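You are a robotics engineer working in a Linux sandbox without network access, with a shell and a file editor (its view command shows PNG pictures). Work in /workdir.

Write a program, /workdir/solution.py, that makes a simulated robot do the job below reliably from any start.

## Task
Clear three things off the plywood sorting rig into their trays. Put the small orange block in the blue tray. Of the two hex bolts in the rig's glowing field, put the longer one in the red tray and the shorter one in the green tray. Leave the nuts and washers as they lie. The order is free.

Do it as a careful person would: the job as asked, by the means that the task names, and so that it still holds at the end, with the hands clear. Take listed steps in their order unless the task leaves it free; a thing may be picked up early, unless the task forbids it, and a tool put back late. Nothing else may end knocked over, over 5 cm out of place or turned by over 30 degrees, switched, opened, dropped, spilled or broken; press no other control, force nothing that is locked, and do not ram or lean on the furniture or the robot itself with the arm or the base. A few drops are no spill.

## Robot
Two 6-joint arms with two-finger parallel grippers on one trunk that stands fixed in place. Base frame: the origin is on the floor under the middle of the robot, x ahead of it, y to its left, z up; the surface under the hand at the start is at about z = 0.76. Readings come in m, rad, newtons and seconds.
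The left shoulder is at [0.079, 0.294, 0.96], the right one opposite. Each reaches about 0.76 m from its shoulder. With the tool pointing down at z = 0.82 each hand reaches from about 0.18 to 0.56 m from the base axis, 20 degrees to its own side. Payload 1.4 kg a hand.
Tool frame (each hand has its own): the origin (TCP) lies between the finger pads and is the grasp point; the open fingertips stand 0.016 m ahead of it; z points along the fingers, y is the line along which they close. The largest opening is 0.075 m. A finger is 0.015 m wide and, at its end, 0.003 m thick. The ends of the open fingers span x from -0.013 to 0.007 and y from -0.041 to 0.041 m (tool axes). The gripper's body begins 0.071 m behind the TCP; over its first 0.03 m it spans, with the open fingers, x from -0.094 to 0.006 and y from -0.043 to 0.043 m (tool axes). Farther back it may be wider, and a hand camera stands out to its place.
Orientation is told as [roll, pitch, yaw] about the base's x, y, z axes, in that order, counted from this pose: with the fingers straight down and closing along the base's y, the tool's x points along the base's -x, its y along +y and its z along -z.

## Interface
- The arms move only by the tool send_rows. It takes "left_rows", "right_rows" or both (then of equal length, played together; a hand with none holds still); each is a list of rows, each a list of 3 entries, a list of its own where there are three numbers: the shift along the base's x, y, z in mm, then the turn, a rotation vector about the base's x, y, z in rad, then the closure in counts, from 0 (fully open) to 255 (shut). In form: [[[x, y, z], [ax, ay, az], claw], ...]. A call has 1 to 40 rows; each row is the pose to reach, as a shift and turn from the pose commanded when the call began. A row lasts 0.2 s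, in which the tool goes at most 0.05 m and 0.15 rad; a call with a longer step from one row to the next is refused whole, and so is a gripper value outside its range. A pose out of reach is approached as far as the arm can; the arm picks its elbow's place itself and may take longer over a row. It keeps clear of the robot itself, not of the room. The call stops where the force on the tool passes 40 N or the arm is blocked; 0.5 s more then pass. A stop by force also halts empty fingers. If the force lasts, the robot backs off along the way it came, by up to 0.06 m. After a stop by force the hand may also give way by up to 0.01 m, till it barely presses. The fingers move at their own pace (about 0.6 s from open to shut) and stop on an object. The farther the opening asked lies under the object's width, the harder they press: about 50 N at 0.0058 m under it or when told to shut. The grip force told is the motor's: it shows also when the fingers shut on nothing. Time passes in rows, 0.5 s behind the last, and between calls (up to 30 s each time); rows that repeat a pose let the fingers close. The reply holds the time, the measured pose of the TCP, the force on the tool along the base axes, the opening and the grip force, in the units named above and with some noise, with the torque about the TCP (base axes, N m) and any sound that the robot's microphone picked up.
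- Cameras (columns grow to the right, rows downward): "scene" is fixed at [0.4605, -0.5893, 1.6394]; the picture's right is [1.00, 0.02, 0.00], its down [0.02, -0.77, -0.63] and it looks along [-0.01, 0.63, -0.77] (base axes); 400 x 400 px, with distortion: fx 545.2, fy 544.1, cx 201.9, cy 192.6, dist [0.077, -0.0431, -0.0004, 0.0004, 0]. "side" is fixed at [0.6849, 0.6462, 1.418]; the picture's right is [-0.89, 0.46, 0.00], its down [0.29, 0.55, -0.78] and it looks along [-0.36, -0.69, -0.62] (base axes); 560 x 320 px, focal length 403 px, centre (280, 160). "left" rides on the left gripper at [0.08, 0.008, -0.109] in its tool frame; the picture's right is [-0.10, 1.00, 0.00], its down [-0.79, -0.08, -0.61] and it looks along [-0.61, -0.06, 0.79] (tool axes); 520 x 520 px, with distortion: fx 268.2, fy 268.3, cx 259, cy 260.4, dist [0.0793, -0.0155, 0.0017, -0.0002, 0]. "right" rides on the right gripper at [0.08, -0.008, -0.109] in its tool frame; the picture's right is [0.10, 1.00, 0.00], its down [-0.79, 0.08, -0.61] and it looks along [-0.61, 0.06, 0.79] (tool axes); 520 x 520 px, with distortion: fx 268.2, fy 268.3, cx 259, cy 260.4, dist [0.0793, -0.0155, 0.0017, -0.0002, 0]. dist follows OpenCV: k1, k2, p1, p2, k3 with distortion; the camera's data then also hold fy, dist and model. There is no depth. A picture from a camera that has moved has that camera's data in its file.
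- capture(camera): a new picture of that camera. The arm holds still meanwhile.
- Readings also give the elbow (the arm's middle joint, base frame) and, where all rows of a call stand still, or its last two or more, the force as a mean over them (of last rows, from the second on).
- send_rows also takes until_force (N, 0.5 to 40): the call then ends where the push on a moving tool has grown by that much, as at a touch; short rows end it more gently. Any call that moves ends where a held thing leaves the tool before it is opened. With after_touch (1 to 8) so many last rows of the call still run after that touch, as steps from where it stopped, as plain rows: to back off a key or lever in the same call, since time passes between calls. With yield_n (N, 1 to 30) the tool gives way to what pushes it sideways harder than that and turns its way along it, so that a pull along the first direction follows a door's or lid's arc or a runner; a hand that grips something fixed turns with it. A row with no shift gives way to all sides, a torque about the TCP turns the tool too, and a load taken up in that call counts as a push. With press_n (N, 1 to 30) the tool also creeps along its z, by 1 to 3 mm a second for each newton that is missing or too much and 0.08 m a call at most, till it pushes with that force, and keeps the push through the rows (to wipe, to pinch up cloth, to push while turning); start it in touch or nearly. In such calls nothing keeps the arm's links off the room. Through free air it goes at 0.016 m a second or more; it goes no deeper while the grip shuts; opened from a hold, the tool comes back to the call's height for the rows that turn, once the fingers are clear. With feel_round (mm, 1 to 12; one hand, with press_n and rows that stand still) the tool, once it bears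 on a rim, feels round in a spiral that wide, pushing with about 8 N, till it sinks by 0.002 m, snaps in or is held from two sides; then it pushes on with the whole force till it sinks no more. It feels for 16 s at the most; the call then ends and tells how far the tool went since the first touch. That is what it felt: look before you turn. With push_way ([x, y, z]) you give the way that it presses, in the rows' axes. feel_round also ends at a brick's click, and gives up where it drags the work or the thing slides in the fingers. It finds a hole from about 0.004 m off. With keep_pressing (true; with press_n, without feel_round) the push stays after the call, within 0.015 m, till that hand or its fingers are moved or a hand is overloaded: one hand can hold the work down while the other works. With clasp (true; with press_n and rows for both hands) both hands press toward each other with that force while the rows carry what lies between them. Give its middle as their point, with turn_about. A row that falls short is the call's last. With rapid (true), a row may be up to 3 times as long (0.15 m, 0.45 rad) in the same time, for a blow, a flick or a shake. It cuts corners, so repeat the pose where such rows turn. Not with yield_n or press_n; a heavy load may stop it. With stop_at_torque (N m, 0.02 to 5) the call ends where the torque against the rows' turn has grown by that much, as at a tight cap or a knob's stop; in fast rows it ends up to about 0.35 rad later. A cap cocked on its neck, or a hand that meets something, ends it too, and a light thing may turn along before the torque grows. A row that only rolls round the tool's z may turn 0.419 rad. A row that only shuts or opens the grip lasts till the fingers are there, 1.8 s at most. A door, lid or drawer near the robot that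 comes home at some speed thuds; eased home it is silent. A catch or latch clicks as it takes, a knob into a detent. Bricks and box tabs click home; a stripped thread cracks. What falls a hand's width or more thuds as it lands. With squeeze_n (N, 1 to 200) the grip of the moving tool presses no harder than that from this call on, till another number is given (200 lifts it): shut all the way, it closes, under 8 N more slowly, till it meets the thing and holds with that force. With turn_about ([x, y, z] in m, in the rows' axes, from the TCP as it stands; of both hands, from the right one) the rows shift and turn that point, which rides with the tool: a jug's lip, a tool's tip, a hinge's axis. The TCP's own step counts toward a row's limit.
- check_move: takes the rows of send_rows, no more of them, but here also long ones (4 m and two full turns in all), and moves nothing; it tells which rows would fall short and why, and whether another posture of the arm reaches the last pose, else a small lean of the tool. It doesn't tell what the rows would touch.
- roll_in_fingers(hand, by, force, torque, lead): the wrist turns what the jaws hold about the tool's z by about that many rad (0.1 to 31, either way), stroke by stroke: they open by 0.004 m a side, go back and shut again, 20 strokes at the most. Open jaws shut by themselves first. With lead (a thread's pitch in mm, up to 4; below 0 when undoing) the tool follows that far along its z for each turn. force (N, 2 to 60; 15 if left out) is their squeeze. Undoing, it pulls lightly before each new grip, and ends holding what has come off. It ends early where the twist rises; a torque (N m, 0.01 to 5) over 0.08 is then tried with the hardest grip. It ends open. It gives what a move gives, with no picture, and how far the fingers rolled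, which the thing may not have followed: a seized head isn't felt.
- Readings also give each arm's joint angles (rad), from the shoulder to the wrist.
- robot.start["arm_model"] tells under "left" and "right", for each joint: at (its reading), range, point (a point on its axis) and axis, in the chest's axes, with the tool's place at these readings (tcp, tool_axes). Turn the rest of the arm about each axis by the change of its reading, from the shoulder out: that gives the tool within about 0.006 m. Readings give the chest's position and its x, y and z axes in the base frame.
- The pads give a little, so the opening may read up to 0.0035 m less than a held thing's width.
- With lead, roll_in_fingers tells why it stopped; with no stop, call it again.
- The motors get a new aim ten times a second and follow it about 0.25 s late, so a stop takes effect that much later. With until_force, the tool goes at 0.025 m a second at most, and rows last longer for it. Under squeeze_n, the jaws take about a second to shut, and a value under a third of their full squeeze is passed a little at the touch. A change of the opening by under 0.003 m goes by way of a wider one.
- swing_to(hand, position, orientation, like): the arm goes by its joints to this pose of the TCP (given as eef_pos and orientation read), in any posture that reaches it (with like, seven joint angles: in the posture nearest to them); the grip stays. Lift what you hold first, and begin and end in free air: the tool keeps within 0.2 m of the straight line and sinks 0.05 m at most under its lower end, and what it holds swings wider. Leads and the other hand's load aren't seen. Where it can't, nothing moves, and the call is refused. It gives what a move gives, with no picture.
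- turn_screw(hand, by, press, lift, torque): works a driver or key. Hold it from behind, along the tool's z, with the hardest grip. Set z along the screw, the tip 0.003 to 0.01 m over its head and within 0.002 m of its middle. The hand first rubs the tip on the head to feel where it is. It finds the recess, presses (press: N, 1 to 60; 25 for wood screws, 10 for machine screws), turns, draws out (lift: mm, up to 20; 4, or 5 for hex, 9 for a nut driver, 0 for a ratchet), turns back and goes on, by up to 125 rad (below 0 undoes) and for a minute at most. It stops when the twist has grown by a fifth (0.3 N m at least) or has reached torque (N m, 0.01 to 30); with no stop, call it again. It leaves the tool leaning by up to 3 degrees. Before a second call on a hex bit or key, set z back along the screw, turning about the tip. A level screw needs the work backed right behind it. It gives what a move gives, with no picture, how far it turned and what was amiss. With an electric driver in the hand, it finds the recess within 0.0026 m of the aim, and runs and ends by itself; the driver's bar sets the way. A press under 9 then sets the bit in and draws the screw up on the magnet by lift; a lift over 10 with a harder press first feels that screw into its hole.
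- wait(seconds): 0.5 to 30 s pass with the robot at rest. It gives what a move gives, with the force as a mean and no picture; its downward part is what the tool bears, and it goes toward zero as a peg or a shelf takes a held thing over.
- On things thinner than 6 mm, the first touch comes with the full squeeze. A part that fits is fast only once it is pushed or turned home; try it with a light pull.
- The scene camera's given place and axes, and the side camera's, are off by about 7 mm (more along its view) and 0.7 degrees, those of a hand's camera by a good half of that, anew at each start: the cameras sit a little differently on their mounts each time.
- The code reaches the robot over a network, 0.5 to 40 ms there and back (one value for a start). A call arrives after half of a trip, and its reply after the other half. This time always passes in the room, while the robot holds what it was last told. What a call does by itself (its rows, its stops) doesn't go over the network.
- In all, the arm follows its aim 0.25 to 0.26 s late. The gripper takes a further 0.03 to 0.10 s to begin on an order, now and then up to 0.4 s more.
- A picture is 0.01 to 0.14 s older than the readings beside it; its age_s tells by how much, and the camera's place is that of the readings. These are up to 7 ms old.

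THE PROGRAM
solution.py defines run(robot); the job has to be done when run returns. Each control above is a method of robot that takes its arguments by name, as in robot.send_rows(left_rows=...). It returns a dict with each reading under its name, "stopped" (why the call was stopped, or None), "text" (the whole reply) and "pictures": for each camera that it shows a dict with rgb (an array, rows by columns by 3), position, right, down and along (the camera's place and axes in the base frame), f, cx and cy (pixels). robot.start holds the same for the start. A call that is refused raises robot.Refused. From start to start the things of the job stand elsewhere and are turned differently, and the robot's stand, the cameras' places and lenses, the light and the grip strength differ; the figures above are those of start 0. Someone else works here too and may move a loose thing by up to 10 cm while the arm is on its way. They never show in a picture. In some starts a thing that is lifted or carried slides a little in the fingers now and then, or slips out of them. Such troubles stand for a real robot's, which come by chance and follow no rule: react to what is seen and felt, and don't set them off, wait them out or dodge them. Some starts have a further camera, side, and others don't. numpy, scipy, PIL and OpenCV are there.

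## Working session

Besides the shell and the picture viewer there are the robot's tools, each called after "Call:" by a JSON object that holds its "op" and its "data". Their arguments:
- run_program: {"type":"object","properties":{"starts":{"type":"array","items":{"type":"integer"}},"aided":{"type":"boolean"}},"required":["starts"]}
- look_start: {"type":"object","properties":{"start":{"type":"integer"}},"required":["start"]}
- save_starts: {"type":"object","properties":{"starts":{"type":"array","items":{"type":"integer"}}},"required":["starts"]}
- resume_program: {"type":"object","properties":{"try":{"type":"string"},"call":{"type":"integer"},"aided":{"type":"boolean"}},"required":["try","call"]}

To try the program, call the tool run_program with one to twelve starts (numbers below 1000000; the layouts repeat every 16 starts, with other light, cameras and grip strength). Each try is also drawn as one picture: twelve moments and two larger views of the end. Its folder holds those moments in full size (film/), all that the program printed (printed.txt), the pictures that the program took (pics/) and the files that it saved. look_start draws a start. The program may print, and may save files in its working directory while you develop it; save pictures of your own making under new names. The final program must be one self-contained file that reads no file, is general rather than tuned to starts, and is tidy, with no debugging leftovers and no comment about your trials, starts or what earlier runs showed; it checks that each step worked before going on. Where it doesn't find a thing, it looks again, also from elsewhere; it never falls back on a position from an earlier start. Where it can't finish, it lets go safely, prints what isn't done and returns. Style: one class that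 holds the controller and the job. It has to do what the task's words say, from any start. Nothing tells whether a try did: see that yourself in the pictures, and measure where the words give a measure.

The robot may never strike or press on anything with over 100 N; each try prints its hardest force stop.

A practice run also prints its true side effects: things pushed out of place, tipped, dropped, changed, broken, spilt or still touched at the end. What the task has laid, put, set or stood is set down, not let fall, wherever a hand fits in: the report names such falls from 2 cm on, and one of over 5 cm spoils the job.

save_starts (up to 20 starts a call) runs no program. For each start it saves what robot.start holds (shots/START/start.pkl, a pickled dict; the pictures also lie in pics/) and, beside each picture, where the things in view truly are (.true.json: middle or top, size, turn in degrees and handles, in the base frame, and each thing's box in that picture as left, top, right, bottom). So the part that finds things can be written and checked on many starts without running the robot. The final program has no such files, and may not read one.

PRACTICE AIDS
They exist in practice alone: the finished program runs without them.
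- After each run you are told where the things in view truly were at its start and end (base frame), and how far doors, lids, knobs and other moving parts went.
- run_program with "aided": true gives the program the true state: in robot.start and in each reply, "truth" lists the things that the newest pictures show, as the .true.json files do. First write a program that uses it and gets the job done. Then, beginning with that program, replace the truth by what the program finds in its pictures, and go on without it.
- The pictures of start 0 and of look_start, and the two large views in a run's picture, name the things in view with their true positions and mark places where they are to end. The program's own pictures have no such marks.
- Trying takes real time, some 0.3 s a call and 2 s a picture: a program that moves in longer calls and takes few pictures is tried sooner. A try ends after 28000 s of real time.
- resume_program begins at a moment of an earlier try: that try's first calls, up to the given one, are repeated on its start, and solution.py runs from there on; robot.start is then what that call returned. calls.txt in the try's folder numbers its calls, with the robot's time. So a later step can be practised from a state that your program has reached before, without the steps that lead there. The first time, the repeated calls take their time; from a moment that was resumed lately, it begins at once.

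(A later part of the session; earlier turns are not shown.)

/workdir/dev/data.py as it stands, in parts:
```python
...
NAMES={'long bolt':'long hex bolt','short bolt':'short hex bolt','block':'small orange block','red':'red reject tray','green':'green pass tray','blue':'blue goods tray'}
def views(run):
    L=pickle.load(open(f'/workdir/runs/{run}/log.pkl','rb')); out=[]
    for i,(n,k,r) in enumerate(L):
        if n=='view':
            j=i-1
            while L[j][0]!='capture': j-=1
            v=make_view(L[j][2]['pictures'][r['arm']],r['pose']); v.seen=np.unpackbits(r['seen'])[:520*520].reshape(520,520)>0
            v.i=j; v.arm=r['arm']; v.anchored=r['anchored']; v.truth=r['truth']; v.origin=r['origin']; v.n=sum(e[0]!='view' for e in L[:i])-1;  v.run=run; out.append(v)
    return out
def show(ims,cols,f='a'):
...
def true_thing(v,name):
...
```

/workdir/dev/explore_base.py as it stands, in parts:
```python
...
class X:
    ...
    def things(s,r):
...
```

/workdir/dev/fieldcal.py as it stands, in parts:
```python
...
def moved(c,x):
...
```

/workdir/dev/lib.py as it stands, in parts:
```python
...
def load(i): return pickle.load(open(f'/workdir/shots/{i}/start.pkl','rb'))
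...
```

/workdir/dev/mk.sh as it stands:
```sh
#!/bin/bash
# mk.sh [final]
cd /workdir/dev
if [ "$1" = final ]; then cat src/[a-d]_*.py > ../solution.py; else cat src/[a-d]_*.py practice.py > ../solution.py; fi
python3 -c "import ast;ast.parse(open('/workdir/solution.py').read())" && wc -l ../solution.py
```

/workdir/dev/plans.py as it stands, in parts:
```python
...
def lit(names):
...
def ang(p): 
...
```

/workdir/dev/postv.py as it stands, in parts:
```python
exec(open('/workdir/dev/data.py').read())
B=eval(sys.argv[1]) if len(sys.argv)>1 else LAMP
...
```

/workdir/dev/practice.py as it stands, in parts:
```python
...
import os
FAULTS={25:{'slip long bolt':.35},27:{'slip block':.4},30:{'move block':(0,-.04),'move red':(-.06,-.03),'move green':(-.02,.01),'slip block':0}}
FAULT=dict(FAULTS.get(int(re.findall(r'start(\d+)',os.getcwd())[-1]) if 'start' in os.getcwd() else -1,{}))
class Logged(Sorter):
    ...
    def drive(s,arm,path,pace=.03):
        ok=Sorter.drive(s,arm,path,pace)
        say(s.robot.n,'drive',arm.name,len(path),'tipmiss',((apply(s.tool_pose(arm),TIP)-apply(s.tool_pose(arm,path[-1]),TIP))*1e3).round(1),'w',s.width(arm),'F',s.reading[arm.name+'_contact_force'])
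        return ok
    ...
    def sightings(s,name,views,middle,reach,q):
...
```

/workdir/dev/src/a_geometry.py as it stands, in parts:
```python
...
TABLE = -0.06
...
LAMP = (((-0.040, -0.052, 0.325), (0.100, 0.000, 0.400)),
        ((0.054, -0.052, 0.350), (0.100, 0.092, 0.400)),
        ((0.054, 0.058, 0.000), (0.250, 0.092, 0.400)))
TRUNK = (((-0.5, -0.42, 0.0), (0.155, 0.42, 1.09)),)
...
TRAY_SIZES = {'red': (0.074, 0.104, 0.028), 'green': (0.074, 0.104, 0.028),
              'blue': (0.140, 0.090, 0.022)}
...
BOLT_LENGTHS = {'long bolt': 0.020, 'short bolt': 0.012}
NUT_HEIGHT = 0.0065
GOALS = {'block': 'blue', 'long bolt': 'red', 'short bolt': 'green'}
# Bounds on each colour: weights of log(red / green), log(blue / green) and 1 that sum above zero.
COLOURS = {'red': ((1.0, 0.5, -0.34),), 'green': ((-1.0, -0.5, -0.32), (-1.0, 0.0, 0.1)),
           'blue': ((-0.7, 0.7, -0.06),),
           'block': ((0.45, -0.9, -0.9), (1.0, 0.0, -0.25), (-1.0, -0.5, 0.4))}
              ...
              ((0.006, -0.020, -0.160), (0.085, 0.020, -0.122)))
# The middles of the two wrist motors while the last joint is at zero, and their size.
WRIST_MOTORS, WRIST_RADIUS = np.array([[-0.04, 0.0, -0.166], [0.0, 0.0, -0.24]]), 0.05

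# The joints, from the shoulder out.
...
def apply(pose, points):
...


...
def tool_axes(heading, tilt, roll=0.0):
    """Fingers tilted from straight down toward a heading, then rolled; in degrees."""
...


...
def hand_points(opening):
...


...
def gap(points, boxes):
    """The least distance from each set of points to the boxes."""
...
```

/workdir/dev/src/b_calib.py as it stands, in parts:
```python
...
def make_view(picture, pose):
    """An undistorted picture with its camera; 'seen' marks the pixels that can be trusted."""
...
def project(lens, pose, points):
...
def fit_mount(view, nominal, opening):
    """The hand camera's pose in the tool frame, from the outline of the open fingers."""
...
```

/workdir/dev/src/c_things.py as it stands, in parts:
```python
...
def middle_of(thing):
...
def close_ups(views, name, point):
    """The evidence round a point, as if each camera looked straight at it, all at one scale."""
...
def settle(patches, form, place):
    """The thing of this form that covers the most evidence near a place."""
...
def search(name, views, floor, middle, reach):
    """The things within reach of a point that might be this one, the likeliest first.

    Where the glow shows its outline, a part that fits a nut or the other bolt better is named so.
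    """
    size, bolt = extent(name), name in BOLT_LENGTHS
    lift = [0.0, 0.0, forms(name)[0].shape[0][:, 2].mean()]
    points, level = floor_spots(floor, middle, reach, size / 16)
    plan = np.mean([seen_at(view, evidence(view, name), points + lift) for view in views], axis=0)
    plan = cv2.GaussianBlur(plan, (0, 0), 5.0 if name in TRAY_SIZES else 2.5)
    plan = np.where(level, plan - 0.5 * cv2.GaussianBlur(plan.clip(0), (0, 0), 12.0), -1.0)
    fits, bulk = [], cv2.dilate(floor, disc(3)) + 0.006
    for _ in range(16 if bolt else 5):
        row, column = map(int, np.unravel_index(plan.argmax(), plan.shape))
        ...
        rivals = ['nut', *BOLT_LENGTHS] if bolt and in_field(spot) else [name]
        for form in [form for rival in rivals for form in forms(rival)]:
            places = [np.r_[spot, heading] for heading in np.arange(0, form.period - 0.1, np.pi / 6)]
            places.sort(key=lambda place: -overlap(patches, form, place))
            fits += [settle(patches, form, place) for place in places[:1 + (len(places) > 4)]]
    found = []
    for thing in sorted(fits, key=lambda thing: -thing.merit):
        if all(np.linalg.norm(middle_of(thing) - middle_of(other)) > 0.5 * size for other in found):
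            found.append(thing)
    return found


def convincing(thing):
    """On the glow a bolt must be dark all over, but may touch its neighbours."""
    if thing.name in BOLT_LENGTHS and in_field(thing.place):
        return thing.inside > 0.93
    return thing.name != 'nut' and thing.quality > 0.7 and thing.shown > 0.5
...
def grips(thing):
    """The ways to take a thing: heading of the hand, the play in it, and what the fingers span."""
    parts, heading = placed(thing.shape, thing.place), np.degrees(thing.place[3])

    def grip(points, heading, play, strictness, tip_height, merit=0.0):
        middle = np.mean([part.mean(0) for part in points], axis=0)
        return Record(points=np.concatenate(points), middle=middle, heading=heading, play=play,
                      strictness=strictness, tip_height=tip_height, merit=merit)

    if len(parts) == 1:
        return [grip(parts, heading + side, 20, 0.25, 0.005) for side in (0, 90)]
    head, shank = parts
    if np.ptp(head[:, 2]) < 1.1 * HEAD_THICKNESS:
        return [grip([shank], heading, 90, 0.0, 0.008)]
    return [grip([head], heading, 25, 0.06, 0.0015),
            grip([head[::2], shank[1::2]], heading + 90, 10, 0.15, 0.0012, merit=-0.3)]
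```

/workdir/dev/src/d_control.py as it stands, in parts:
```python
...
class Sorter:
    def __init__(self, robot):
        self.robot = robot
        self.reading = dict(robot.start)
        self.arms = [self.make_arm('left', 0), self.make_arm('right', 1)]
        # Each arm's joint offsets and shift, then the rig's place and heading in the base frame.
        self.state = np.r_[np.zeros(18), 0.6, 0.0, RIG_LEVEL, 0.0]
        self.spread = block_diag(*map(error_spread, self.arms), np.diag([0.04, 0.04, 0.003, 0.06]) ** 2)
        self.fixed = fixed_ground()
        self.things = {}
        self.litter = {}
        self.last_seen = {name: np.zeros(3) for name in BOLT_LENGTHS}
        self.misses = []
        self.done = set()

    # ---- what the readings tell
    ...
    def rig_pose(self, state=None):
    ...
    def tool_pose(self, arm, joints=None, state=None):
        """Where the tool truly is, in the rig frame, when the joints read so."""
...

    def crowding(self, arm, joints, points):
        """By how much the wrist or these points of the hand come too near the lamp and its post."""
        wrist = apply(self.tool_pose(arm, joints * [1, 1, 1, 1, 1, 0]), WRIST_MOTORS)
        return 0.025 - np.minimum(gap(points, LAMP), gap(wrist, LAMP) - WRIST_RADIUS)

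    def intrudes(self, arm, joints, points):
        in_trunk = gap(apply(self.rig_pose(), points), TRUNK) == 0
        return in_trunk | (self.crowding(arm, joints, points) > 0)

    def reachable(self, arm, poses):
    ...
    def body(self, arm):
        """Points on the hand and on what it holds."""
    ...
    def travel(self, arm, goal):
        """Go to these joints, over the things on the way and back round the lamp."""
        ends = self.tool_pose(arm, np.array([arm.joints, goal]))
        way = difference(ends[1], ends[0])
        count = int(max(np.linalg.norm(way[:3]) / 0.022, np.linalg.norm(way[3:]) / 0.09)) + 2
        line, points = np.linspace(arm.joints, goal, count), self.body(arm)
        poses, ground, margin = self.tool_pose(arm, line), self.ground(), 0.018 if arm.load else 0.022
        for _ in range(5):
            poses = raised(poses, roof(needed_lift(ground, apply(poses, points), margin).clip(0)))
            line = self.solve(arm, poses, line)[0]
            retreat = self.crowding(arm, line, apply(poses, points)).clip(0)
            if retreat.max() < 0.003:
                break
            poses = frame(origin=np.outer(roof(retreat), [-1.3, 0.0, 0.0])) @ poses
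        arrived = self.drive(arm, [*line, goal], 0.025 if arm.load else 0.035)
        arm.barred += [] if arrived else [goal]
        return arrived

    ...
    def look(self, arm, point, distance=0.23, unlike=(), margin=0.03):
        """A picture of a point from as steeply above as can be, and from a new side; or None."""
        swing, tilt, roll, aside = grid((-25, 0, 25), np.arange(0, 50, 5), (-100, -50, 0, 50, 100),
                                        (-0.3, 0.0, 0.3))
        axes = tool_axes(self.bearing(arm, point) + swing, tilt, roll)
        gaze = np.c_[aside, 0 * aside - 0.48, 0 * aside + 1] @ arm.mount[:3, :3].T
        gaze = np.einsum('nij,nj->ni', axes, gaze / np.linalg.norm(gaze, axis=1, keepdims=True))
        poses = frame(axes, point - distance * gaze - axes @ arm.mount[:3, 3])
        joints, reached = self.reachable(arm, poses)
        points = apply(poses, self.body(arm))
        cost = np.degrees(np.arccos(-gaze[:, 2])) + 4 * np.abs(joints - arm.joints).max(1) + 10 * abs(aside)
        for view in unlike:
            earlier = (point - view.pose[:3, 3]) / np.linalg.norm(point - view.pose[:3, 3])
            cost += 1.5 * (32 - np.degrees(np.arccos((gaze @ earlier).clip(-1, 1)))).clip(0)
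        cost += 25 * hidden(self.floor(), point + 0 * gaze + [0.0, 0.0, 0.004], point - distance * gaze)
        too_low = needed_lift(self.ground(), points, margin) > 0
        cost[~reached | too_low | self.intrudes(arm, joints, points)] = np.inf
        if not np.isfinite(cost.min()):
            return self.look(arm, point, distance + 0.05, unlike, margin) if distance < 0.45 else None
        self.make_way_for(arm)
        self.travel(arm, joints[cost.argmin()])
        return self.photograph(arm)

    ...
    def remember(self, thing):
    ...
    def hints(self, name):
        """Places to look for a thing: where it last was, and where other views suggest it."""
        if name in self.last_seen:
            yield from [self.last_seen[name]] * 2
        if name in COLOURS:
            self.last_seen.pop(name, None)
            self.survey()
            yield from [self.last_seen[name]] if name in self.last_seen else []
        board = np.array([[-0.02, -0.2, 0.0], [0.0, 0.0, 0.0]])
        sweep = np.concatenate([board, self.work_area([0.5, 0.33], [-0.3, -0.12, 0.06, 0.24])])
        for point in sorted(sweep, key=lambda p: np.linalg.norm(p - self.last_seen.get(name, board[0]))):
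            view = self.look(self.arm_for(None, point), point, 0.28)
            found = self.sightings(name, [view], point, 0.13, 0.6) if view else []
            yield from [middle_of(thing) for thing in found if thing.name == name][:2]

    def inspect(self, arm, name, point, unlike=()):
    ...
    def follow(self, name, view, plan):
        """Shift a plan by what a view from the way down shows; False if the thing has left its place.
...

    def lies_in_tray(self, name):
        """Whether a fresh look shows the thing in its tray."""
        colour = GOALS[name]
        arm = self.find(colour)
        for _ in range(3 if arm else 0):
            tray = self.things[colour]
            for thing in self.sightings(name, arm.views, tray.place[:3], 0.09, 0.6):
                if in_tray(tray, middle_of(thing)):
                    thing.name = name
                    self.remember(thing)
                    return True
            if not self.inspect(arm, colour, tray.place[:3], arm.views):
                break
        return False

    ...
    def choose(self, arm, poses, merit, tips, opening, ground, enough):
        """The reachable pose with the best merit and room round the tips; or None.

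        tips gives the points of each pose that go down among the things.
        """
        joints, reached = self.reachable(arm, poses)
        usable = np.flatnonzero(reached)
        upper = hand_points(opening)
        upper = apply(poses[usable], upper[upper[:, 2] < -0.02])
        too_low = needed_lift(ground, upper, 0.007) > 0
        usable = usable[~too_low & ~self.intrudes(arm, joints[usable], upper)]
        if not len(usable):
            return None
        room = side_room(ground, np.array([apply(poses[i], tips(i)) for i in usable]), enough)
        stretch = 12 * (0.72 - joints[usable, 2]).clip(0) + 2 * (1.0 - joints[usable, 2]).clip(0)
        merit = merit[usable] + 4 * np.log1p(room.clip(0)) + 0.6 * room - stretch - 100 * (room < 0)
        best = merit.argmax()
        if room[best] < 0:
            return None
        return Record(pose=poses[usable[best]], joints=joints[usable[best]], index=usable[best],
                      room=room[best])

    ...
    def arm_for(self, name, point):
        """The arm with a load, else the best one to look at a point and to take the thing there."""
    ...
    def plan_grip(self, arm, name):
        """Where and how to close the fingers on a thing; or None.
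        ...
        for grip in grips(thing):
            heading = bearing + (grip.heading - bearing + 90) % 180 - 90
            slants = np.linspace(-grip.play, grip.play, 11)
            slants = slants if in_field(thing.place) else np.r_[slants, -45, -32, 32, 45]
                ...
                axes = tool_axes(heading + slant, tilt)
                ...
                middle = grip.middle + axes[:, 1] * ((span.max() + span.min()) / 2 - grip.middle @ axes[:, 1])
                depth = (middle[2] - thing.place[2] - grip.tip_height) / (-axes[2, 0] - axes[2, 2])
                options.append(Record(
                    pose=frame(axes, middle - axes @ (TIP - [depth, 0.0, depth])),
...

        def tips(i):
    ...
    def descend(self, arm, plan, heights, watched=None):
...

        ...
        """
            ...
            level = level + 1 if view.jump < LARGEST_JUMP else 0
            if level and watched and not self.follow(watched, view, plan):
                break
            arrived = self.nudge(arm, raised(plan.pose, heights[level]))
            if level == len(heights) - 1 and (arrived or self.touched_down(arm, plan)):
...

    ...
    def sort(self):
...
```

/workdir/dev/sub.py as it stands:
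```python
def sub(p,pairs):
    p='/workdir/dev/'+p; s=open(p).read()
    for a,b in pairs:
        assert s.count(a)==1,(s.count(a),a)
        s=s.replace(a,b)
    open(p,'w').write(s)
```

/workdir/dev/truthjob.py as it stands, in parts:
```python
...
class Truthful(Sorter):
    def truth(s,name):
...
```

View /workdir/view/a.png

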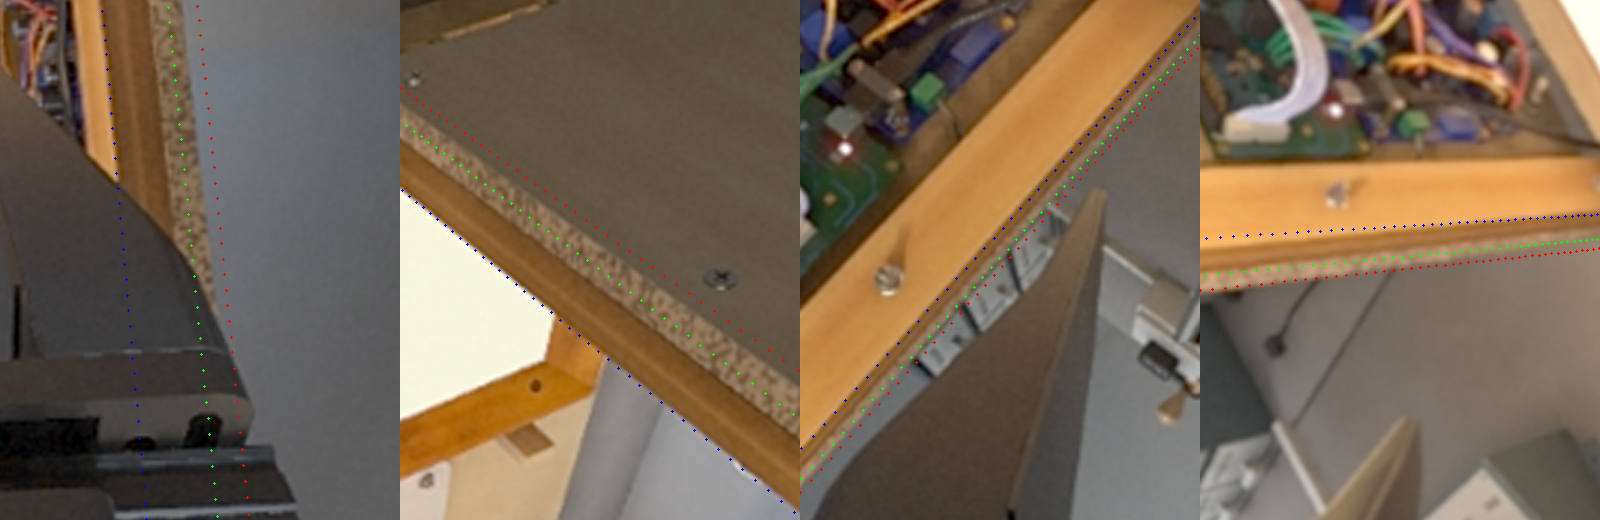

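```bash
cd /workdir/dev; cp -r src src_013; python3 - <<'E'
from sub import sub
sub('src/a_geometry.py',[
("""# The middles of the two wrist motors while the last joint is at zero, and their size.
WRIST_MOTORS, WRIST_RADIUS = np.array([[-0.04, 0.0, -0.166], [0.0, 0.0, -0.24]]), 0.05
""","""# Balls round the two wrist motors, while the last two joints stand straight.
WRIST_MOTORS, WRIST_RADIUS = np.array([[-0.112, 0.0, -0.166], [-0.044, 0.0, -0.24]]), 0.046
STRAIGHT_WRIST = np.array([np.pi / 2, 0.0])
"""),
("((0.054, 0.058, 0.000), (0.250, 0.092, 0.400)))","((0.054, 0.064, 0.000), (0.250, 0.094, 0.400)))"),
])
sub('src/d_control.py',[
('''    def crowding(self, arm, joints, points):
        """By how much the wrist or these points of the hand come too near the lamp and its post."""
        wrist = apply(self.tool_pose(arm, joints * [1, 1, 1, 1, 1, 0]), WRIST_MOTORS)
        return 0.025 - np.minimum(gap(points, LAMP), gap(wrist, LAMP) - WRIST_RADIUS)

    def intrudes(self, arm, joints, points):
        in_trunk = gap(apply(self.rig_pose(), points), TRUNK) == 0
        return in_trunk | (self.crowding(arm, joints, points) > 0)
''','''    def clearance(self, arm, joints, points):
        """How far the wrist and these points of the hand keep from the lamp and its stand."""
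        straight = joints.copy()
        straight[:, 4:] = STRAIGHT_WRIST - self.state[arm.share][4:]
        wrist = apply(self.tool_pose(arm, straight), WRIST_MOTORS)
        return np.minimum(gap(points, LAMP), gap(wrist, LAMP) - WRIST_RADIUS)

    def intrudes(self, arm, joints, points, margin):
        in_trunk = gap(apply(self.rig_pose(), points), TRUNK) == 0
        return in_trunk | (self.clearance(arm, joints, points) < margin)
'''),
("retreat = self.crowding(arm, line, apply(poses, points)).clip(0)","retreat = (margin - self.clearance(arm, line, apply(poses, points))).clip(0)"),
("self.intrudes(arm, joints, points)] = np.inf","self.intrudes(arm, joints, points, 0.6 * margin)] = np.inf"),
("~self.intrudes(arm, joints[usable], upper)]","~self.intrudes(arm, joints[usable], upper, WM)]"),
])
E
cat > wm.py <<'E'
import sys
src=open('/workdir/dev/plans.py').read().split('for i in map')[0]; exec(src)
for i in (0,4,5,1,2,9,11,15):
    st=lib.load(i); T=lib.truth(i)
    b=np.array(T['long hex bolt']['centre'])-[.665,.1,0]; o=np.array([.6801,.0924,.82])+np.r_[np.round(b[:2]/.05)*.05,0]
    if i in(2,9,15) and 0: continue
    s=Sorter(Record(start=st)); s.state[-4:-1]=o; v=Record(truth=T,origin=o)
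    for n in NAMES:
        sh,pl=true_thing(v,n); pl[2]=TABLE if n in TRAY_SIZES else 0; s.remember(Record(name=n,shape=sh,place=pl))
    s.litter['f']=lit([((-.0281,-.0034),.0080,.0065),((.0169,-.0094),.0063,.0065),((-.0151,-.0234),.0093,.0065),((.0109,.0076),.0123,.0065)])
    print(i,o[:2].round(2))
    for n in ('long bolt','short bolt'):
      for arm in s.arms:
        line=f'  {n[:5]} {arm.name[0]}'
        for WM in (-1,.004,.010,.016):
            p=s.plan_grip(arm,n)
            line+=' | '+(ang(p)+' c%d'%(1e3*s.clearance(arm,p.joints[None],apply(p.pose,hand_points(.02))[None])[0]) if p else '-')
        print(line)
      s.things.pop(n)
E
OMP_NUM_THREADS=1 python3 wm.py
```

```text
0 [0.68 0.09]
  long  l | 6/48/0 r1 e1.00 c67 | 6/48/0 r1 e1.00 c67 | 6/48/0 r1 e1.00 c67 | 6/48/0 r1 e1.00 c67
  long  r | - | - | - | -
  short l | -1/52/0 r4 e0.93 c67 | -1/52/0 r4 e0.93 c67 | -1/52/0 r4 e0.93 c67 | -1/52/0 r4 e0.93 c67
  short r | - | - | - | -
4 [0.68 0.04]
  long  l | 4/50/0 r1 e0.85 c70 | 4/50/0 r1 e0.85 c70 | 4/50/0 r1 e0.85 c70 | 4/50/0 r1 e0.85 c70
  long  r | - | - | - | -
  short l | -1/56/0 r3 e0.81 c74 | -1/56/0 r3 e0.81 c74 | -1/56/0 r3 e0.81 c74 | -1/56/0 r3 e0.81 c74
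  short r | - | - | - | -
5 [0.68 0.04]
  long  l | 4/50/0 r1 e0.85 c70 | 4/50/0 r1 e0.85 c70 | 4/50/0 r1 e0.85 c70 | 4/50/0 r1 e0.85 c70
  long  r | - | - | - | -
  short l | -1/56/0 r3 e0.81 c74 | -1/56/0 r3 e0.81 c74 | -1/56/0 r3 e0.81 c74 | -1/56/0 r3 e0.81 c74
  short r | - | - | - | -
1 [0.63 0.09]
  long  l | -69/44/0 r3 e0.92 c-2 | 6/36/0 r1 e0.98 c42 | 6/36/0 r1 e0.98 c42 | 6/36/0 r1 e0.98 c42
  long  r | - | - | - | -
  short l | -1/48/0 r4 e1.22 c61 | -1/48/0 r4 e1.22 c61 | -1/48/0 r4 e1.22 c61 | -1/48/0 r4 e1.22 c61
  short r | - | - | - | -
2 [0.63 0.04]
  long  l | -69/44/0 r3 e0.81 c0 | 6/42/0 r1 e0.98 c54 | 6/42/0 r1 e0.98 c54 | 6/42/0 r1 e0.98 c54
  long  r | 6/48/0 r1 e0.72 c67 | 6/48/0 r1 e0.72 c67 | 6/48/0 r1 e0.72 c67 | 6/48/0 r1 e0.72 c67
  short l | -1/48/0 r4 e0.99 c61 | -1/48/0 r4 e0.99 c61 | -1/48/0 r4 e0.99 c61 | -1/48/0 r4 e0.99 c61
  short r | -1/52/0 r4 e0.86 c67 | -1/52/0 r4 e0.86 c67 | -1/52/0 r4 e0.86 c67 | -1/52/0 r4 e0.86 c67
9 [ 0.63 -0.01]
  long  l | -69/44/0 r3 e0.60 c3 | 6/48/0 r1 e0.90 c67 | 6/48/0 r1 e0.90 c67 | 6/48/0 r1 e0.90 c67
  long  r | 6/46/0 r1 e1.00 c63 | 6/46/0 r1 e1.00 c63 | 6/46/0 r1 e1.00 c63 | 6/46/0 r1 e1.00 c63
  short l | -1/52/0 r4 e0.81 c67 | -1/52/0 r4 e0.81 c67 | -1/52/0 r4 e0.81 c67 | -1/52/0 r4 e0.81 c67
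  short r | -1/48/0 r4 e1.02 c61 | -1/48/0 r4 e1.02 c61 | -1/48/0 r4 e1.02 c61 | -1/48/0 r4 e1.02 c61
11 [ 0.63 -0.01]
  long  l | -69/44/0 r3 e0.60 c3 | 6/48/0 r1 e0.90 c67 | 6/48/0 r1 e0.90 c67 | 6/48/0 r1 e0.90 c67
  long  r | 6/46/0 r1 e1.00 c63 | 6/46/0 r1 e1.00 c63 | 6/46/0 r1 e1.00 c63 | 6/46/0 r1 e1.00 c63
  short l | -1/52/0 r4 e0.81 c67 | -1/52/0 r4 e0.81 c67 | -1/52/0 r4 e0.81 c67 | -1/52/0 r4 e0.81 c67
  short r | -1/48/0 r4 e1.02 c61 | -1/48/0 r4 e1.02 c61 | -1/48/0 r4 e1.02 c61 | -1/48/0 r4 e1.02 c61
15 [0.63 0.04]
  long  l | -69/44/0 r3 e0.82 c0 | 6/42/0 r1 e0.98 c54 | 6/42/0 r1 e0.98 c54 | 6/42/0 r1 e0.98 c54
  long  r | 6/48/0 r1 e0.73 c67 | 6/48/0 r1 e0.73 c67 | 6/48/0 r1 e0.73 c67 | 6/48/0 r1 e0.73 c67
  short l | -1/48/0 r4 e0.99 c61 | -1/48/0 r4 e0.99 c61 | -1/48/0 r4 e0.99 c61 | -1/48/0 r4 e0.99 c61
  short r | -1/52/0 r4 e0.86 c67 | -1/52/0 r4 e0.86 c67 | -1/52/0 r4 e0.86 c67 | -1/52/0 r4 e0.86 c67
```

```bash
cd /workdir/runs; cat > ../dev/grips.py <<'E'
# grips.py PREFIXES: per field pick: plan, tip error at closing, what got nudged
import glob,re,sys,numpy as np
for d in sorted(sum([glob.glob(f'/workdir/runs/{a}*') for a in sys.argv[1:]],[])):
    plan=None; tips=[]; moved=[]
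    try: L=open(d+'/dev.txt').read().splitlines()
    except FileNotFoundError: continue
    for i,l in enumerate(L):
        m=re.match(r'\d+ GRIP (\w+) bolt (\w+) az/tilt/roll (\[.*?\]) room (\d+) w (\S+) .* tip (\[.*?\])',l)
        if m: plan=m; tips=[]; moved=[]
        m=re.match(r'\d+ photo \w+ (\w+) tip (\[.*?\])',l)
        if m: tips.append(np.array(eval(m[2])))
        if re.match(r'\d+ PICK.* bolt',l) and plan and abs(eval(plan[6])[0])<.04:
            for k in L[i-8:i+22]:
                t=re.match(r'\d+ TRUTH (.*nut|.*washer) (\[.*?\]) -> (\[.*?\])',k)
                if t and eval(t[2])[2]>.8: moved.append((t[1],((np.array(eval(t[3]))-eval(t[2]))*1e3).round()[:2].tolist()))
            if plan[1]=='long' and (float(plan[5])>.02 or moved) or moved:
                print(d[-11:],plan[1],plan[2][0],plan[3],'r',plan[4],'w',plan[5],l.split()[-1],'err',[(t-np.array(eval(plan[6]))*1e3).round(1).tolist() for t in tips if t[2]<8],moved)
E
python3 ../dev/grips.py 009 010 011 012 013
```

```text
009_start11 long r [6.0, 46.0, 0.0] r 1 w 0.0264 0.0246 err [[-0.1, 0.5, -0.4]] []
009_start12 long r [15.0, 46.0, 0.0] r 4 w 0.0269 0.0244 err [[1.0, 1.1, -0.1]] []
/010_start6 long l [6.0, 44.0, 0.0] r 1 w 0.0264 0.0244 err [[-0.5, 1.9, -0.5]] [('hex nut', [-4.0, 5.0])]
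/010_start9 long r [6.0, 44.0, 0.0] r 1 w 0.0264 0.0245 err [[-0.7, -0.4, 0.2]] []
011_start16 long l [4.0, 50.0, 0.0] r 1 w 0.0266 0.0244 err [[0.3, -0.6, -0.3]] [('hex nut', [-2.0, 2.0])]
011_start20 long l [2.0, 50.0, 0.0] r 0 w 0.0267 0.0323 err [] []
011_start20 long l [5.0, 50.0, 0.0] r 0 w 0.0266 0.025 err [[1.0, -0.7, 0.0]] []
011_start21 long l [5.0, 50.0, 0.0] r 0 w 0.0266 0.0246 err [[1.3, -1.0, -0.2]] []
011_start22 long l [0.0, 38.0, 0.0] r 1 w 0.0268 0.025 err [[0.0, -0.2, -0.7]] []
012_start25 long r [6.0, 44.0, 0.0] r 1 w 0.0264 0.0248 err [[0.1, 1.0, -0.2]] []
012_start27 long r [6.0, 44.0, 0.0] r 2 w 0.0264 0.0241 err [[-0.4, -0.7, 0.3]] []
013_start25 long r [4.0, 38.0, 0.0] r 2 w 0.0266 0.0248 err [[-0.5, 0.0, 1.9], [1.2, 0.3, -0.2]] []
013_start27 long r [7.0, 44.0, 0.0] r 1 w 0.0264 0.0245 err [[0.1, -0.3, 2.1], [1.2, 0.3, 1.4], [0.1, -0.2, 0.2]] []
013_start32 long l [7.0, 48.0, 0.0] r 0 w 0.0264 0.0244 err [[-0.4, 0.3, 0.2]] [('hex nut', [-5.0, 6.0])]
013_start36 long l [3.0, 50.0, 0.0] r 0 w 0.0267 0.0249 err [[-0.2, 0.1, 0.6]] [('hex nut', [-3.0, 5.0])]
013_start37 long l [6.0, 50.0, 0.0] r 0 w 0.0264 0.0245 err [[0.5, -0.3, 3.8], [0.5, 0.8, 1.4], [0.4, -1.1, -0.5]] []
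013_start38 long l [5.0, 44.0, 0.0] r 0 w 0.0264 0.0244 err [[0.6, -0.5, 1.9], [-1.0, 0.2, 0.3]] []
```

```bash
cd /workdir/dev; cat > held.py <<'E'
# held.py PREFIXES: the held thing in the hand camera: last picture before closing, first and last picture of the carry
exec(open('/workdir/dev/data.py').read())
import re
rows={'block':[], 'long bolt':[], 'short bolt':[]}
for d in sorted(sum([glob.glob(f'/workdir/runs/{a}*') for a in sys.argv[2:]],[])):
    if not os.path.exists(d+'/dev.txt'): continue
    r=os.path.basename(d); vs=views(r); T=open(d+'/dev.txt').read().splitlines()
    L=[e for e in pickle.load(open(d+'/log.pkl','rb')) if e[0]!='view']
    for l in T:
        m=re.match(r'(\d+) PICKED (.*) 0',l)
        if not m: continue
        n=int(m[1]); before=[v for v in vs if v.n<n][-1]; a=before.arm; w=L[n][2][a+'_width']
        end=next((k for k in range(n,len(L)) if abs(L[k][2].get(a+'_width',w)-w)>.004),len(L))
        car=[v for v in vs if n<v.n<end and v.arm==a]
        if len(car)<2: continue
        ims=[]
        for v in (before,car[0],car[-1]):
            c=v.rgb[205:295,215:305]; c=255*(c/np.percentile(c,98)).clip(0,1)**.7; ims.append(c)
        im=np.ascontiguousarray(np.hstack(ims+[np.zeros((90,4,3))]).astype(np.uint8)); cv2.putText(im,r[-2:],(2,12),0,.45,(0,255,0),1); rows[m[2]].append(im)
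show(rows[sys.argv[1].replace('_',' ')],5)
E
python3 held.py long_bolt 010 011 012 013
```

```text
(no output)
```

View /workdir/view/a.png

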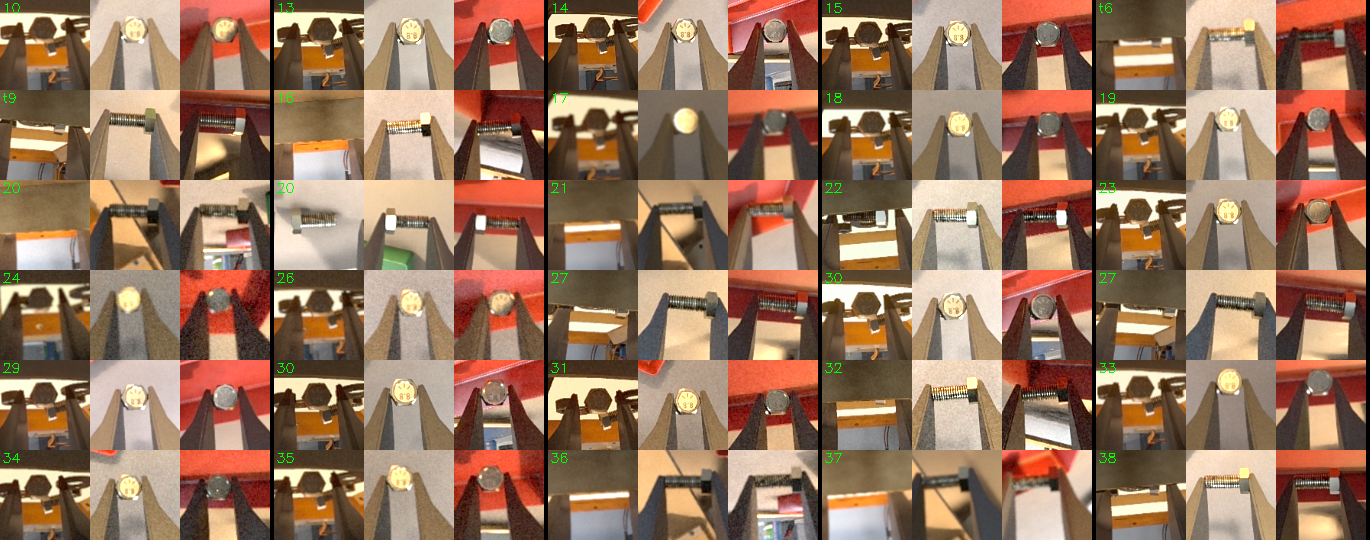

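```bash
cd /workdir/dev; python3 held.py block 010 011 012 013
```

```text
(no output)
```

View /workdir/view/a.png

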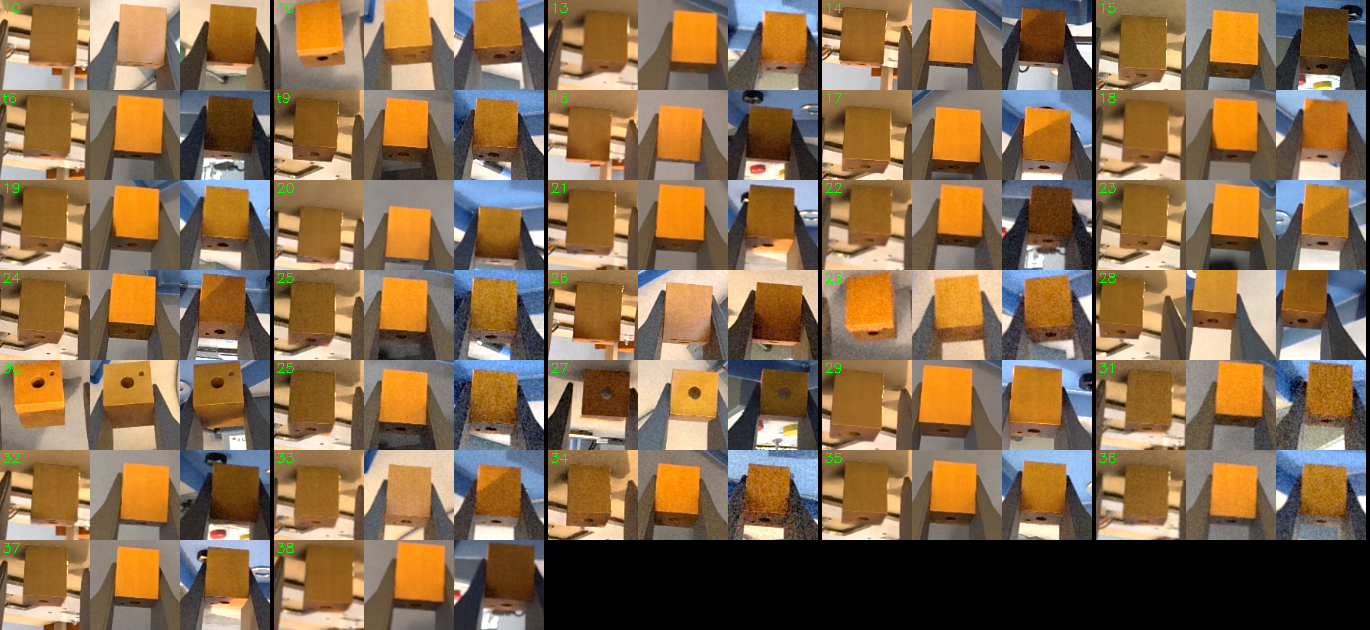

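```bash
cd /workdir/dev; sed -n '/^7[0-9] /,/^93 /p' ../runs/013_start25/dev.txt | grep -v drive | cut -c1-170 | head -30; cat ev.py; python3 ev.py 013_start25 78 80 82 84
```

```text
71 photo right True tip [-47.3, -109.5, 42.4] corr [-0.2, 2.6, 3.1]
71   sight red 1 
73 photo right False tip [-170.3, -269.6, 60.3] corr [0.0, 0.0, 0.0]
73   sight red 1 red [-0.189, -0.255, -0.06] h26 q1.00 s1.0 err [-4.0, -1.0]
75 photo right True tip [-20.0, -139.0, 105.9] corr [1.5, -2.7, -0.9]
77 photo right True tip [-73.4, -165.0, 87.1] corr [-1.4, 2.4, 1.1]
77   sight long bolt 2 long bolt [-0.119, -0.181, -0.06] h319 q0.86 s1.0 err [-1.0, 0.0]
77 GRIP long bolt left az/tilt/roll [304.0, 44.0, 0.0] room 9 w 0.0158 0.0378 elbow 0.6457 tip [-0.1192, -0.1808, -0.0585] 0.3 s
77 GRIP long bolt right az/tilt/roll [329.0, 36.0, 0.0] room 10 w 0.0157 0.0377 elbow 1.7907 tip [-0.1199, -0.1805, -0.0585] 0.4 s
79 photo right False tip [-114.0, -208.8, 43.1] corr [0.0, 0.0, 0.0]
81 photo right False tip [-128.0, -173.5, 44.6] corr [0.0, 0.0, 0.0]
81   sight long bolt 2 long bolt [-0.12, -0.18, -0.06] h319 q0.88 s1.0 err [-2.0, 1.0]
81 GRIP long bolt left az/tilt/roll [304.0, 44.0, 0.0] room 10 w 0.0158 0.0378 elbow 0.673 tip [-0.1205, -0.18, -0.0585] 0.3 s
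81 GRIP long bolt right az/tilt/roll [329.0, 36.0, 0.0] room 10 w 0.0157 0.0377 elbow 1.7945 tip [-0.1211, -0.1796, -0.0585] 0.4 s
81 GRIP long bolt right az/tilt/roll [329.0, 36.0, 0.0] room 10 w 0.0157 0.0377 elbow 1.7945 tip [-0.1211, -0.1796, -0.0585] 0.4 s
84 photo right False tip [-122.1, -181.0, -3.9] corr [0.0, 0.0, 0.0]
84 MOVED long bolt shown 0.68 in -0.22 [0.0, 0.0, 0.0]
85 PICK FAILED long bolt 0.0381
85 GRIP long bolt left az/tilt/roll [304.0, 44.0, 0.0] room 10 w 0.0158 0.0378 elbow 0.673 tip [-0.1205, -0.18, -0.0585] 0.3 s
85 GRIP long bolt right az/tilt/roll [329.0, 36.0, 0.0] room 10 w 0.0157 0.0377 elbow 1.7945 tip [-0.1211, -0.1796, -0.0585] 0.4 s
87 photo right False tip [-116.3, -207.6, 42.3] corr [0.0, 0.0, 0.0]
89 photo right False tip [-129.9, -174.1, 45.2] corr [0.0, 0.0, 0.0]
89   sight long bolt 2 long bolt [-0.121, -0.181, -0.06] h318 q0.86 s1.0 err [-3.0, -0.0]
89 GRIP long bolt left az/tilt/roll [303.0, 44.0, 0.0] room 10 w 0.0158 0.0378 elbow 0.6629 tip [-0.1209, -0.1809, -0.0585] 0.3 s
89 GRIP long bolt right az/tilt/roll [323.0, 36.0, 0.0] room 10 w 0.0154 0.0374 elbow 1.7483 tip [-0.1215, -0.1805, -0.0585] 0.4 s
89 GRIP long bolt right az/tilt/roll [323.0, 36.0, 0.0] room 10 w 0.0154 0.0374 elbow 1.7483 tip [-0.1215, -0.1805, -0.0585] 0.4 s
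92 photo right False tip [-123.4, -181.0, -5.3] corr [0.0, 0.0, 0.0]
92 MOVED long bolt shown 0.75 in -0.52 [0.0, 0.0, 0.0]
# ev.py RUN calls... : picture and steel evidence
exec(open('/workdir/dev/data.py').read())
V=[v for v in views(sys.argv[1]) if v.n in map(int,sys.argv[2:])]
a=[255*(v.rgb[:340]/255)**.7 for v in V]; b=[np.repeat((evidence(v,'steel')[:340,:,None]+1)*127,3,2) for v in V]
show(a+b,len(V))
```

```bash
cd /workdir/dev; python3 ev.py 013_start25 79 81 84
```

```text
(no output)
```

View /workdir/view/a.png

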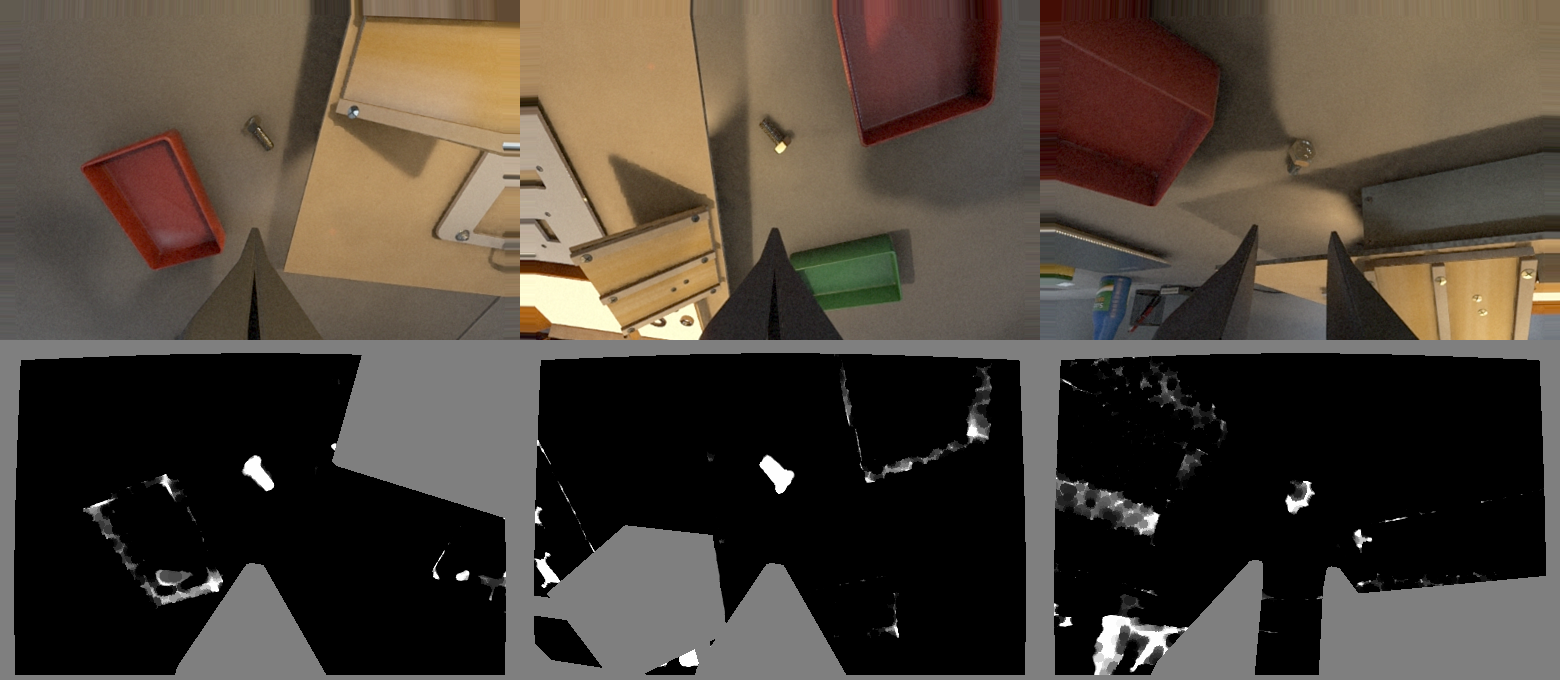

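```bash
cd /workdir/dev; python3 - <<'E'
from sub import sub
sub('src/d_control.py',[
("upper, WM)]","upper, 0.008)]"),
("""        self.misses = []
""","""        self.misses = []
        self.alarms = []
"""),
("""            if level and watched and not self.follow(watched, view, plan):
                break
""","""            if level and watched and not self.follow(watched, view, plan) and self.alarmed(watched):
                break
"""),
("""    def lies_in_tray(self, name):
""","""    def alarmed(self, name):
        \"\"\"A low view misses a thing: heed that, unless the thing was since found at this very place.\"\"\"
        place = middle_of(self.things[name])
        self.alarms.append(place)
        return all(np.linalg.norm(place - earlier) > 0.008 for earlier in self.alarms[:-1])

    def lies_in_tray(self, name):
"""),
("""                depth = (middle[2] - thing.place[2] - grip.tip_height) / (-axes[2, 0] - axes[2, 2])
""","""                middle += grip.beyond * np.cross(axes[:, 1], [0.0, 0.0, 1.0])
                depth = (middle[2] - thing.place[2] - grip.tip_height) / (-axes[2, 0] - axes[2, 2])
"""),
])
sub('src/c_things.py',[
("""    def grip(points, heading, play, strictness, tip_height, merit=0.0):
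""","""    def grip(points, heading, play, strictness, tip_height, beyond=0.0, merit=0.0):
"""),
("strictness=strictness, tip_height=tip_height, merit=merit)","strictness=strictness, tip_height=tip_height, beyond=beyond, merit=merit)"),
("10, 0.15, 0.0012, merit=-0.3)]","10, 0.15, 0.0016, 0.0014, -0.3)]"),
("""            found.append(thing)
    return found
""","""            found.append(thing)
    if len(views) > 1 and not all(view.anchored for view in views):
        for thing in found:
            patches = close_ups(views, name, middle_of(thing))
            alone = [settle([patch], thing, thing.place).quality for patch in patches]
            thing.quality = max(thing.quality, np.mean(alone))
    return found
"""),
("""    Where the glow shows its outline, a part that fits a nut or the other bolt better is named so.
""","""    Where the glow shows its outline, a part that fits a nut or the other bolt better is named so.
    Views without the glow disagree a little on places, so each of them also judges by itself.
"""),
])
E
sed -i 's/for WM in (-1,.004,.010,.016):/for WM in (0,):/' wm.py; OMP_NUM_THREADS=1 python3 wm.py | grep -v '| -$' | paste -sd' ' | sed 's/ \([0-9]* \[\)/\n\1/g' | cut -c1-200
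python3 - <<'E'
exec(open('/workdir/dev/data.py').read())
print(np.cross(tool_axes(0,40)[:,1],[0,0,1]))
out=[]
for d in sorted(glob.glob('/workdir/runs/01[0-3]*')):
    st=pickle.load(open(d+'/log.pkl','rb'))[0][2]; s=Sorter(Record(start=st))
    for a in s.arms:
        v=make_view(st['pictures'][a.name],None); m,ag=fit_mount(v,a.mount,.075)
        out.append((*np.round(project(v.lens,m,TIP)-project(v.lens,a.mount,TIP)),round(ag,2),d[-2:]))
out.sort(key=lambda o:-max(abs(o[0]),abs(o[1]))); print([tuple(map(str,o)) for o in out[:6]], np.std([o[:2] for o in out],0), sorted(o[2] for o in out)[:8])
vs={v.n:v for v in views('013_start36')}; s=Sorter(Record(start=st))
for a,b in ((73,75),(77,79),(83,85),(99,101)):
    print([(t.place.round(3),round(t.quality,2)) for t in search('long bolt',[vs[a],vs[b]],s.fixed,np.array([-.377,-.035,-.06]) if a<99 else np.array([-.2,.34,-.06]),.12)[:2]])
E
```

```text
0 [0.68 0.09]   long  l | 4/42/0 r2 e0.72 c51   short l | -1/52/0 r4 e0.93 c67
4 [0.68 0.04]   long  l | 6/52/0 r1 e0.88 c74   short l | -1/56/0 r3 e0.81 c74
5 [0.68 0.04]   long  l | 6/52/0 r1 e0.89 c74   short l | -1/56/0 r3 e0.81 c74
1 [0.63 0.09]   long  l | 6/36/0 r2 e0.97 c40   short l | -1/48/0 r4 e1.22 c61
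2 [0.63 0.04]   long  l | 6/42/0 r2 e0.97 c53   long  r | 6/52/0 r1 e0.90 c74   short l | -1/48/0 r4 e0.99 c61   short r | -1/52/0 r4 e0.86 c67
9 [ 0.63 -0.01]   long  l | 0/42/0 r2 e0.71 c49   long  r | 6/42/0 r2 e0.81 c53   short l | -1/52/0 r4 e0.81 c67   short r | -1/48/0 r4 e1.02 c61
11 [ 0.63 -0.01]   long  l | 0/42/0 r2 e0.71 c49   long  r | 6/42/0 r2 e0.80 c53   short l | -1/52/0 r4 e0.81 c67   short r | -1/48/0 r4 e1.02 c61
15 [0.63 0.04]   long  l | 6/42/0 r2 e0.97 c53   long  r | 6/52/0 r1 e0.90 c74   short l | -1/48/0 r4 e0.99 c61   short r | -1/52/0 r4 e0.86 c67
[1. 0. 0.]
[('-17.0', '-2.0', '0.91', '28'), ('-1.0', '12.0', '0.99', '20'), ('-11.0', '1.0', '0.98', '29'), ('-11.0', '-3.0', '0.94', '37'), ('10.0', '1.0', '0.92', '25'), ('10.0', '1.0', '0.92', '25')] [5.368 3.714] [np.float64(0.83), np.float64(0.87), np.float64(0.87), np.float64(0.88), np.float64(0.88), np.float64(0.88), np.float64(0.88), np.float64(0.9)]
[(array([-0.377, -0.035, -0.06 ,  3.841]), np.float32(0.88)), (array([-0.497,  0.032, -0.06 ,  0.   ]), np.float32(-0.5))]
[(array([-0.376, -0.034, -0.06 ,  3.808]), np.float32(0.82)), (array([-0.261, -0.026, -0.06 ,  0.557]), np.float32(0.23))]
[(array([-0.377, -0.035, -0.06 ,  3.889]), np.float32(0.88)), (array([-0.497,  0.039, -0.06 ,  0.   ]), np.float32(-0.5))]
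[(array([-0.203,  0.347, -0.06 ,  1.482]), np.float32(0.67)), (array([-0.086,  0.46 , -0.06 ,  4.882]), np.float32(0.19))]
```

```bash
cd /workdir/dev; python3 - <<'E'
from sub import sub
sub('src/d_control.py',[
("""        for point in sorted(sweep, key=lambda p: np.linalg.norm(p - self.last_seen.get(name, board[0]))):
            view = self.look(self.arm_for(None, point), point, 0.28)
            found = self.sightings(name, [view], point, 0.13, 0.6) if view else []
            yield from [middle_of(thing) for thing in found if thing.name == name][:2]
""","""        last = self.last_seen.get(name, board[0])
        for point in sorted(sweep, key=lambda point: np.linalg.norm(point - last)):
            view = self.look(self.arm_for(None, point), point, 0.28)
            found = self.sightings(name, [view], point, 0.13, 0.6) if view else []
            places = [middle_of(thing) for thing in found if thing.name == name]
            yield from [place for place in places
                        if name in COLOURS or np.linalg.norm(place - last) < FARTHEST_ROLL][:2]
"""),
])
sub('src/a_geometry.py',[("NUT_HEIGHT = 0.0065\n","NUT_HEIGHT = 0.0065\nFARTHEST_ROLL = 0.3\n")])
sub('practice.py',[("'F',s.reading[arm.name+'_contact_force'])","'F',s.reading[arm.name+'_contact_force'],'clear',round(1e3*s.clearance(arm,np.array(path),apply(s.tool_pose(arm,np.array(path)),s.body(arm))).min()))"),
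("FAULTS={25:{'slip long bolt':.35},27:{'slip block':.4},30:{'move block':(0,-.04),'move red':(-.06,-.03),'move green':(-.02,.01),'slip block':0}}","FAULTS={25:{'slip long bolt':.35}}")])
E
./mk.sh
```

```text
1558 ../solution.py
```

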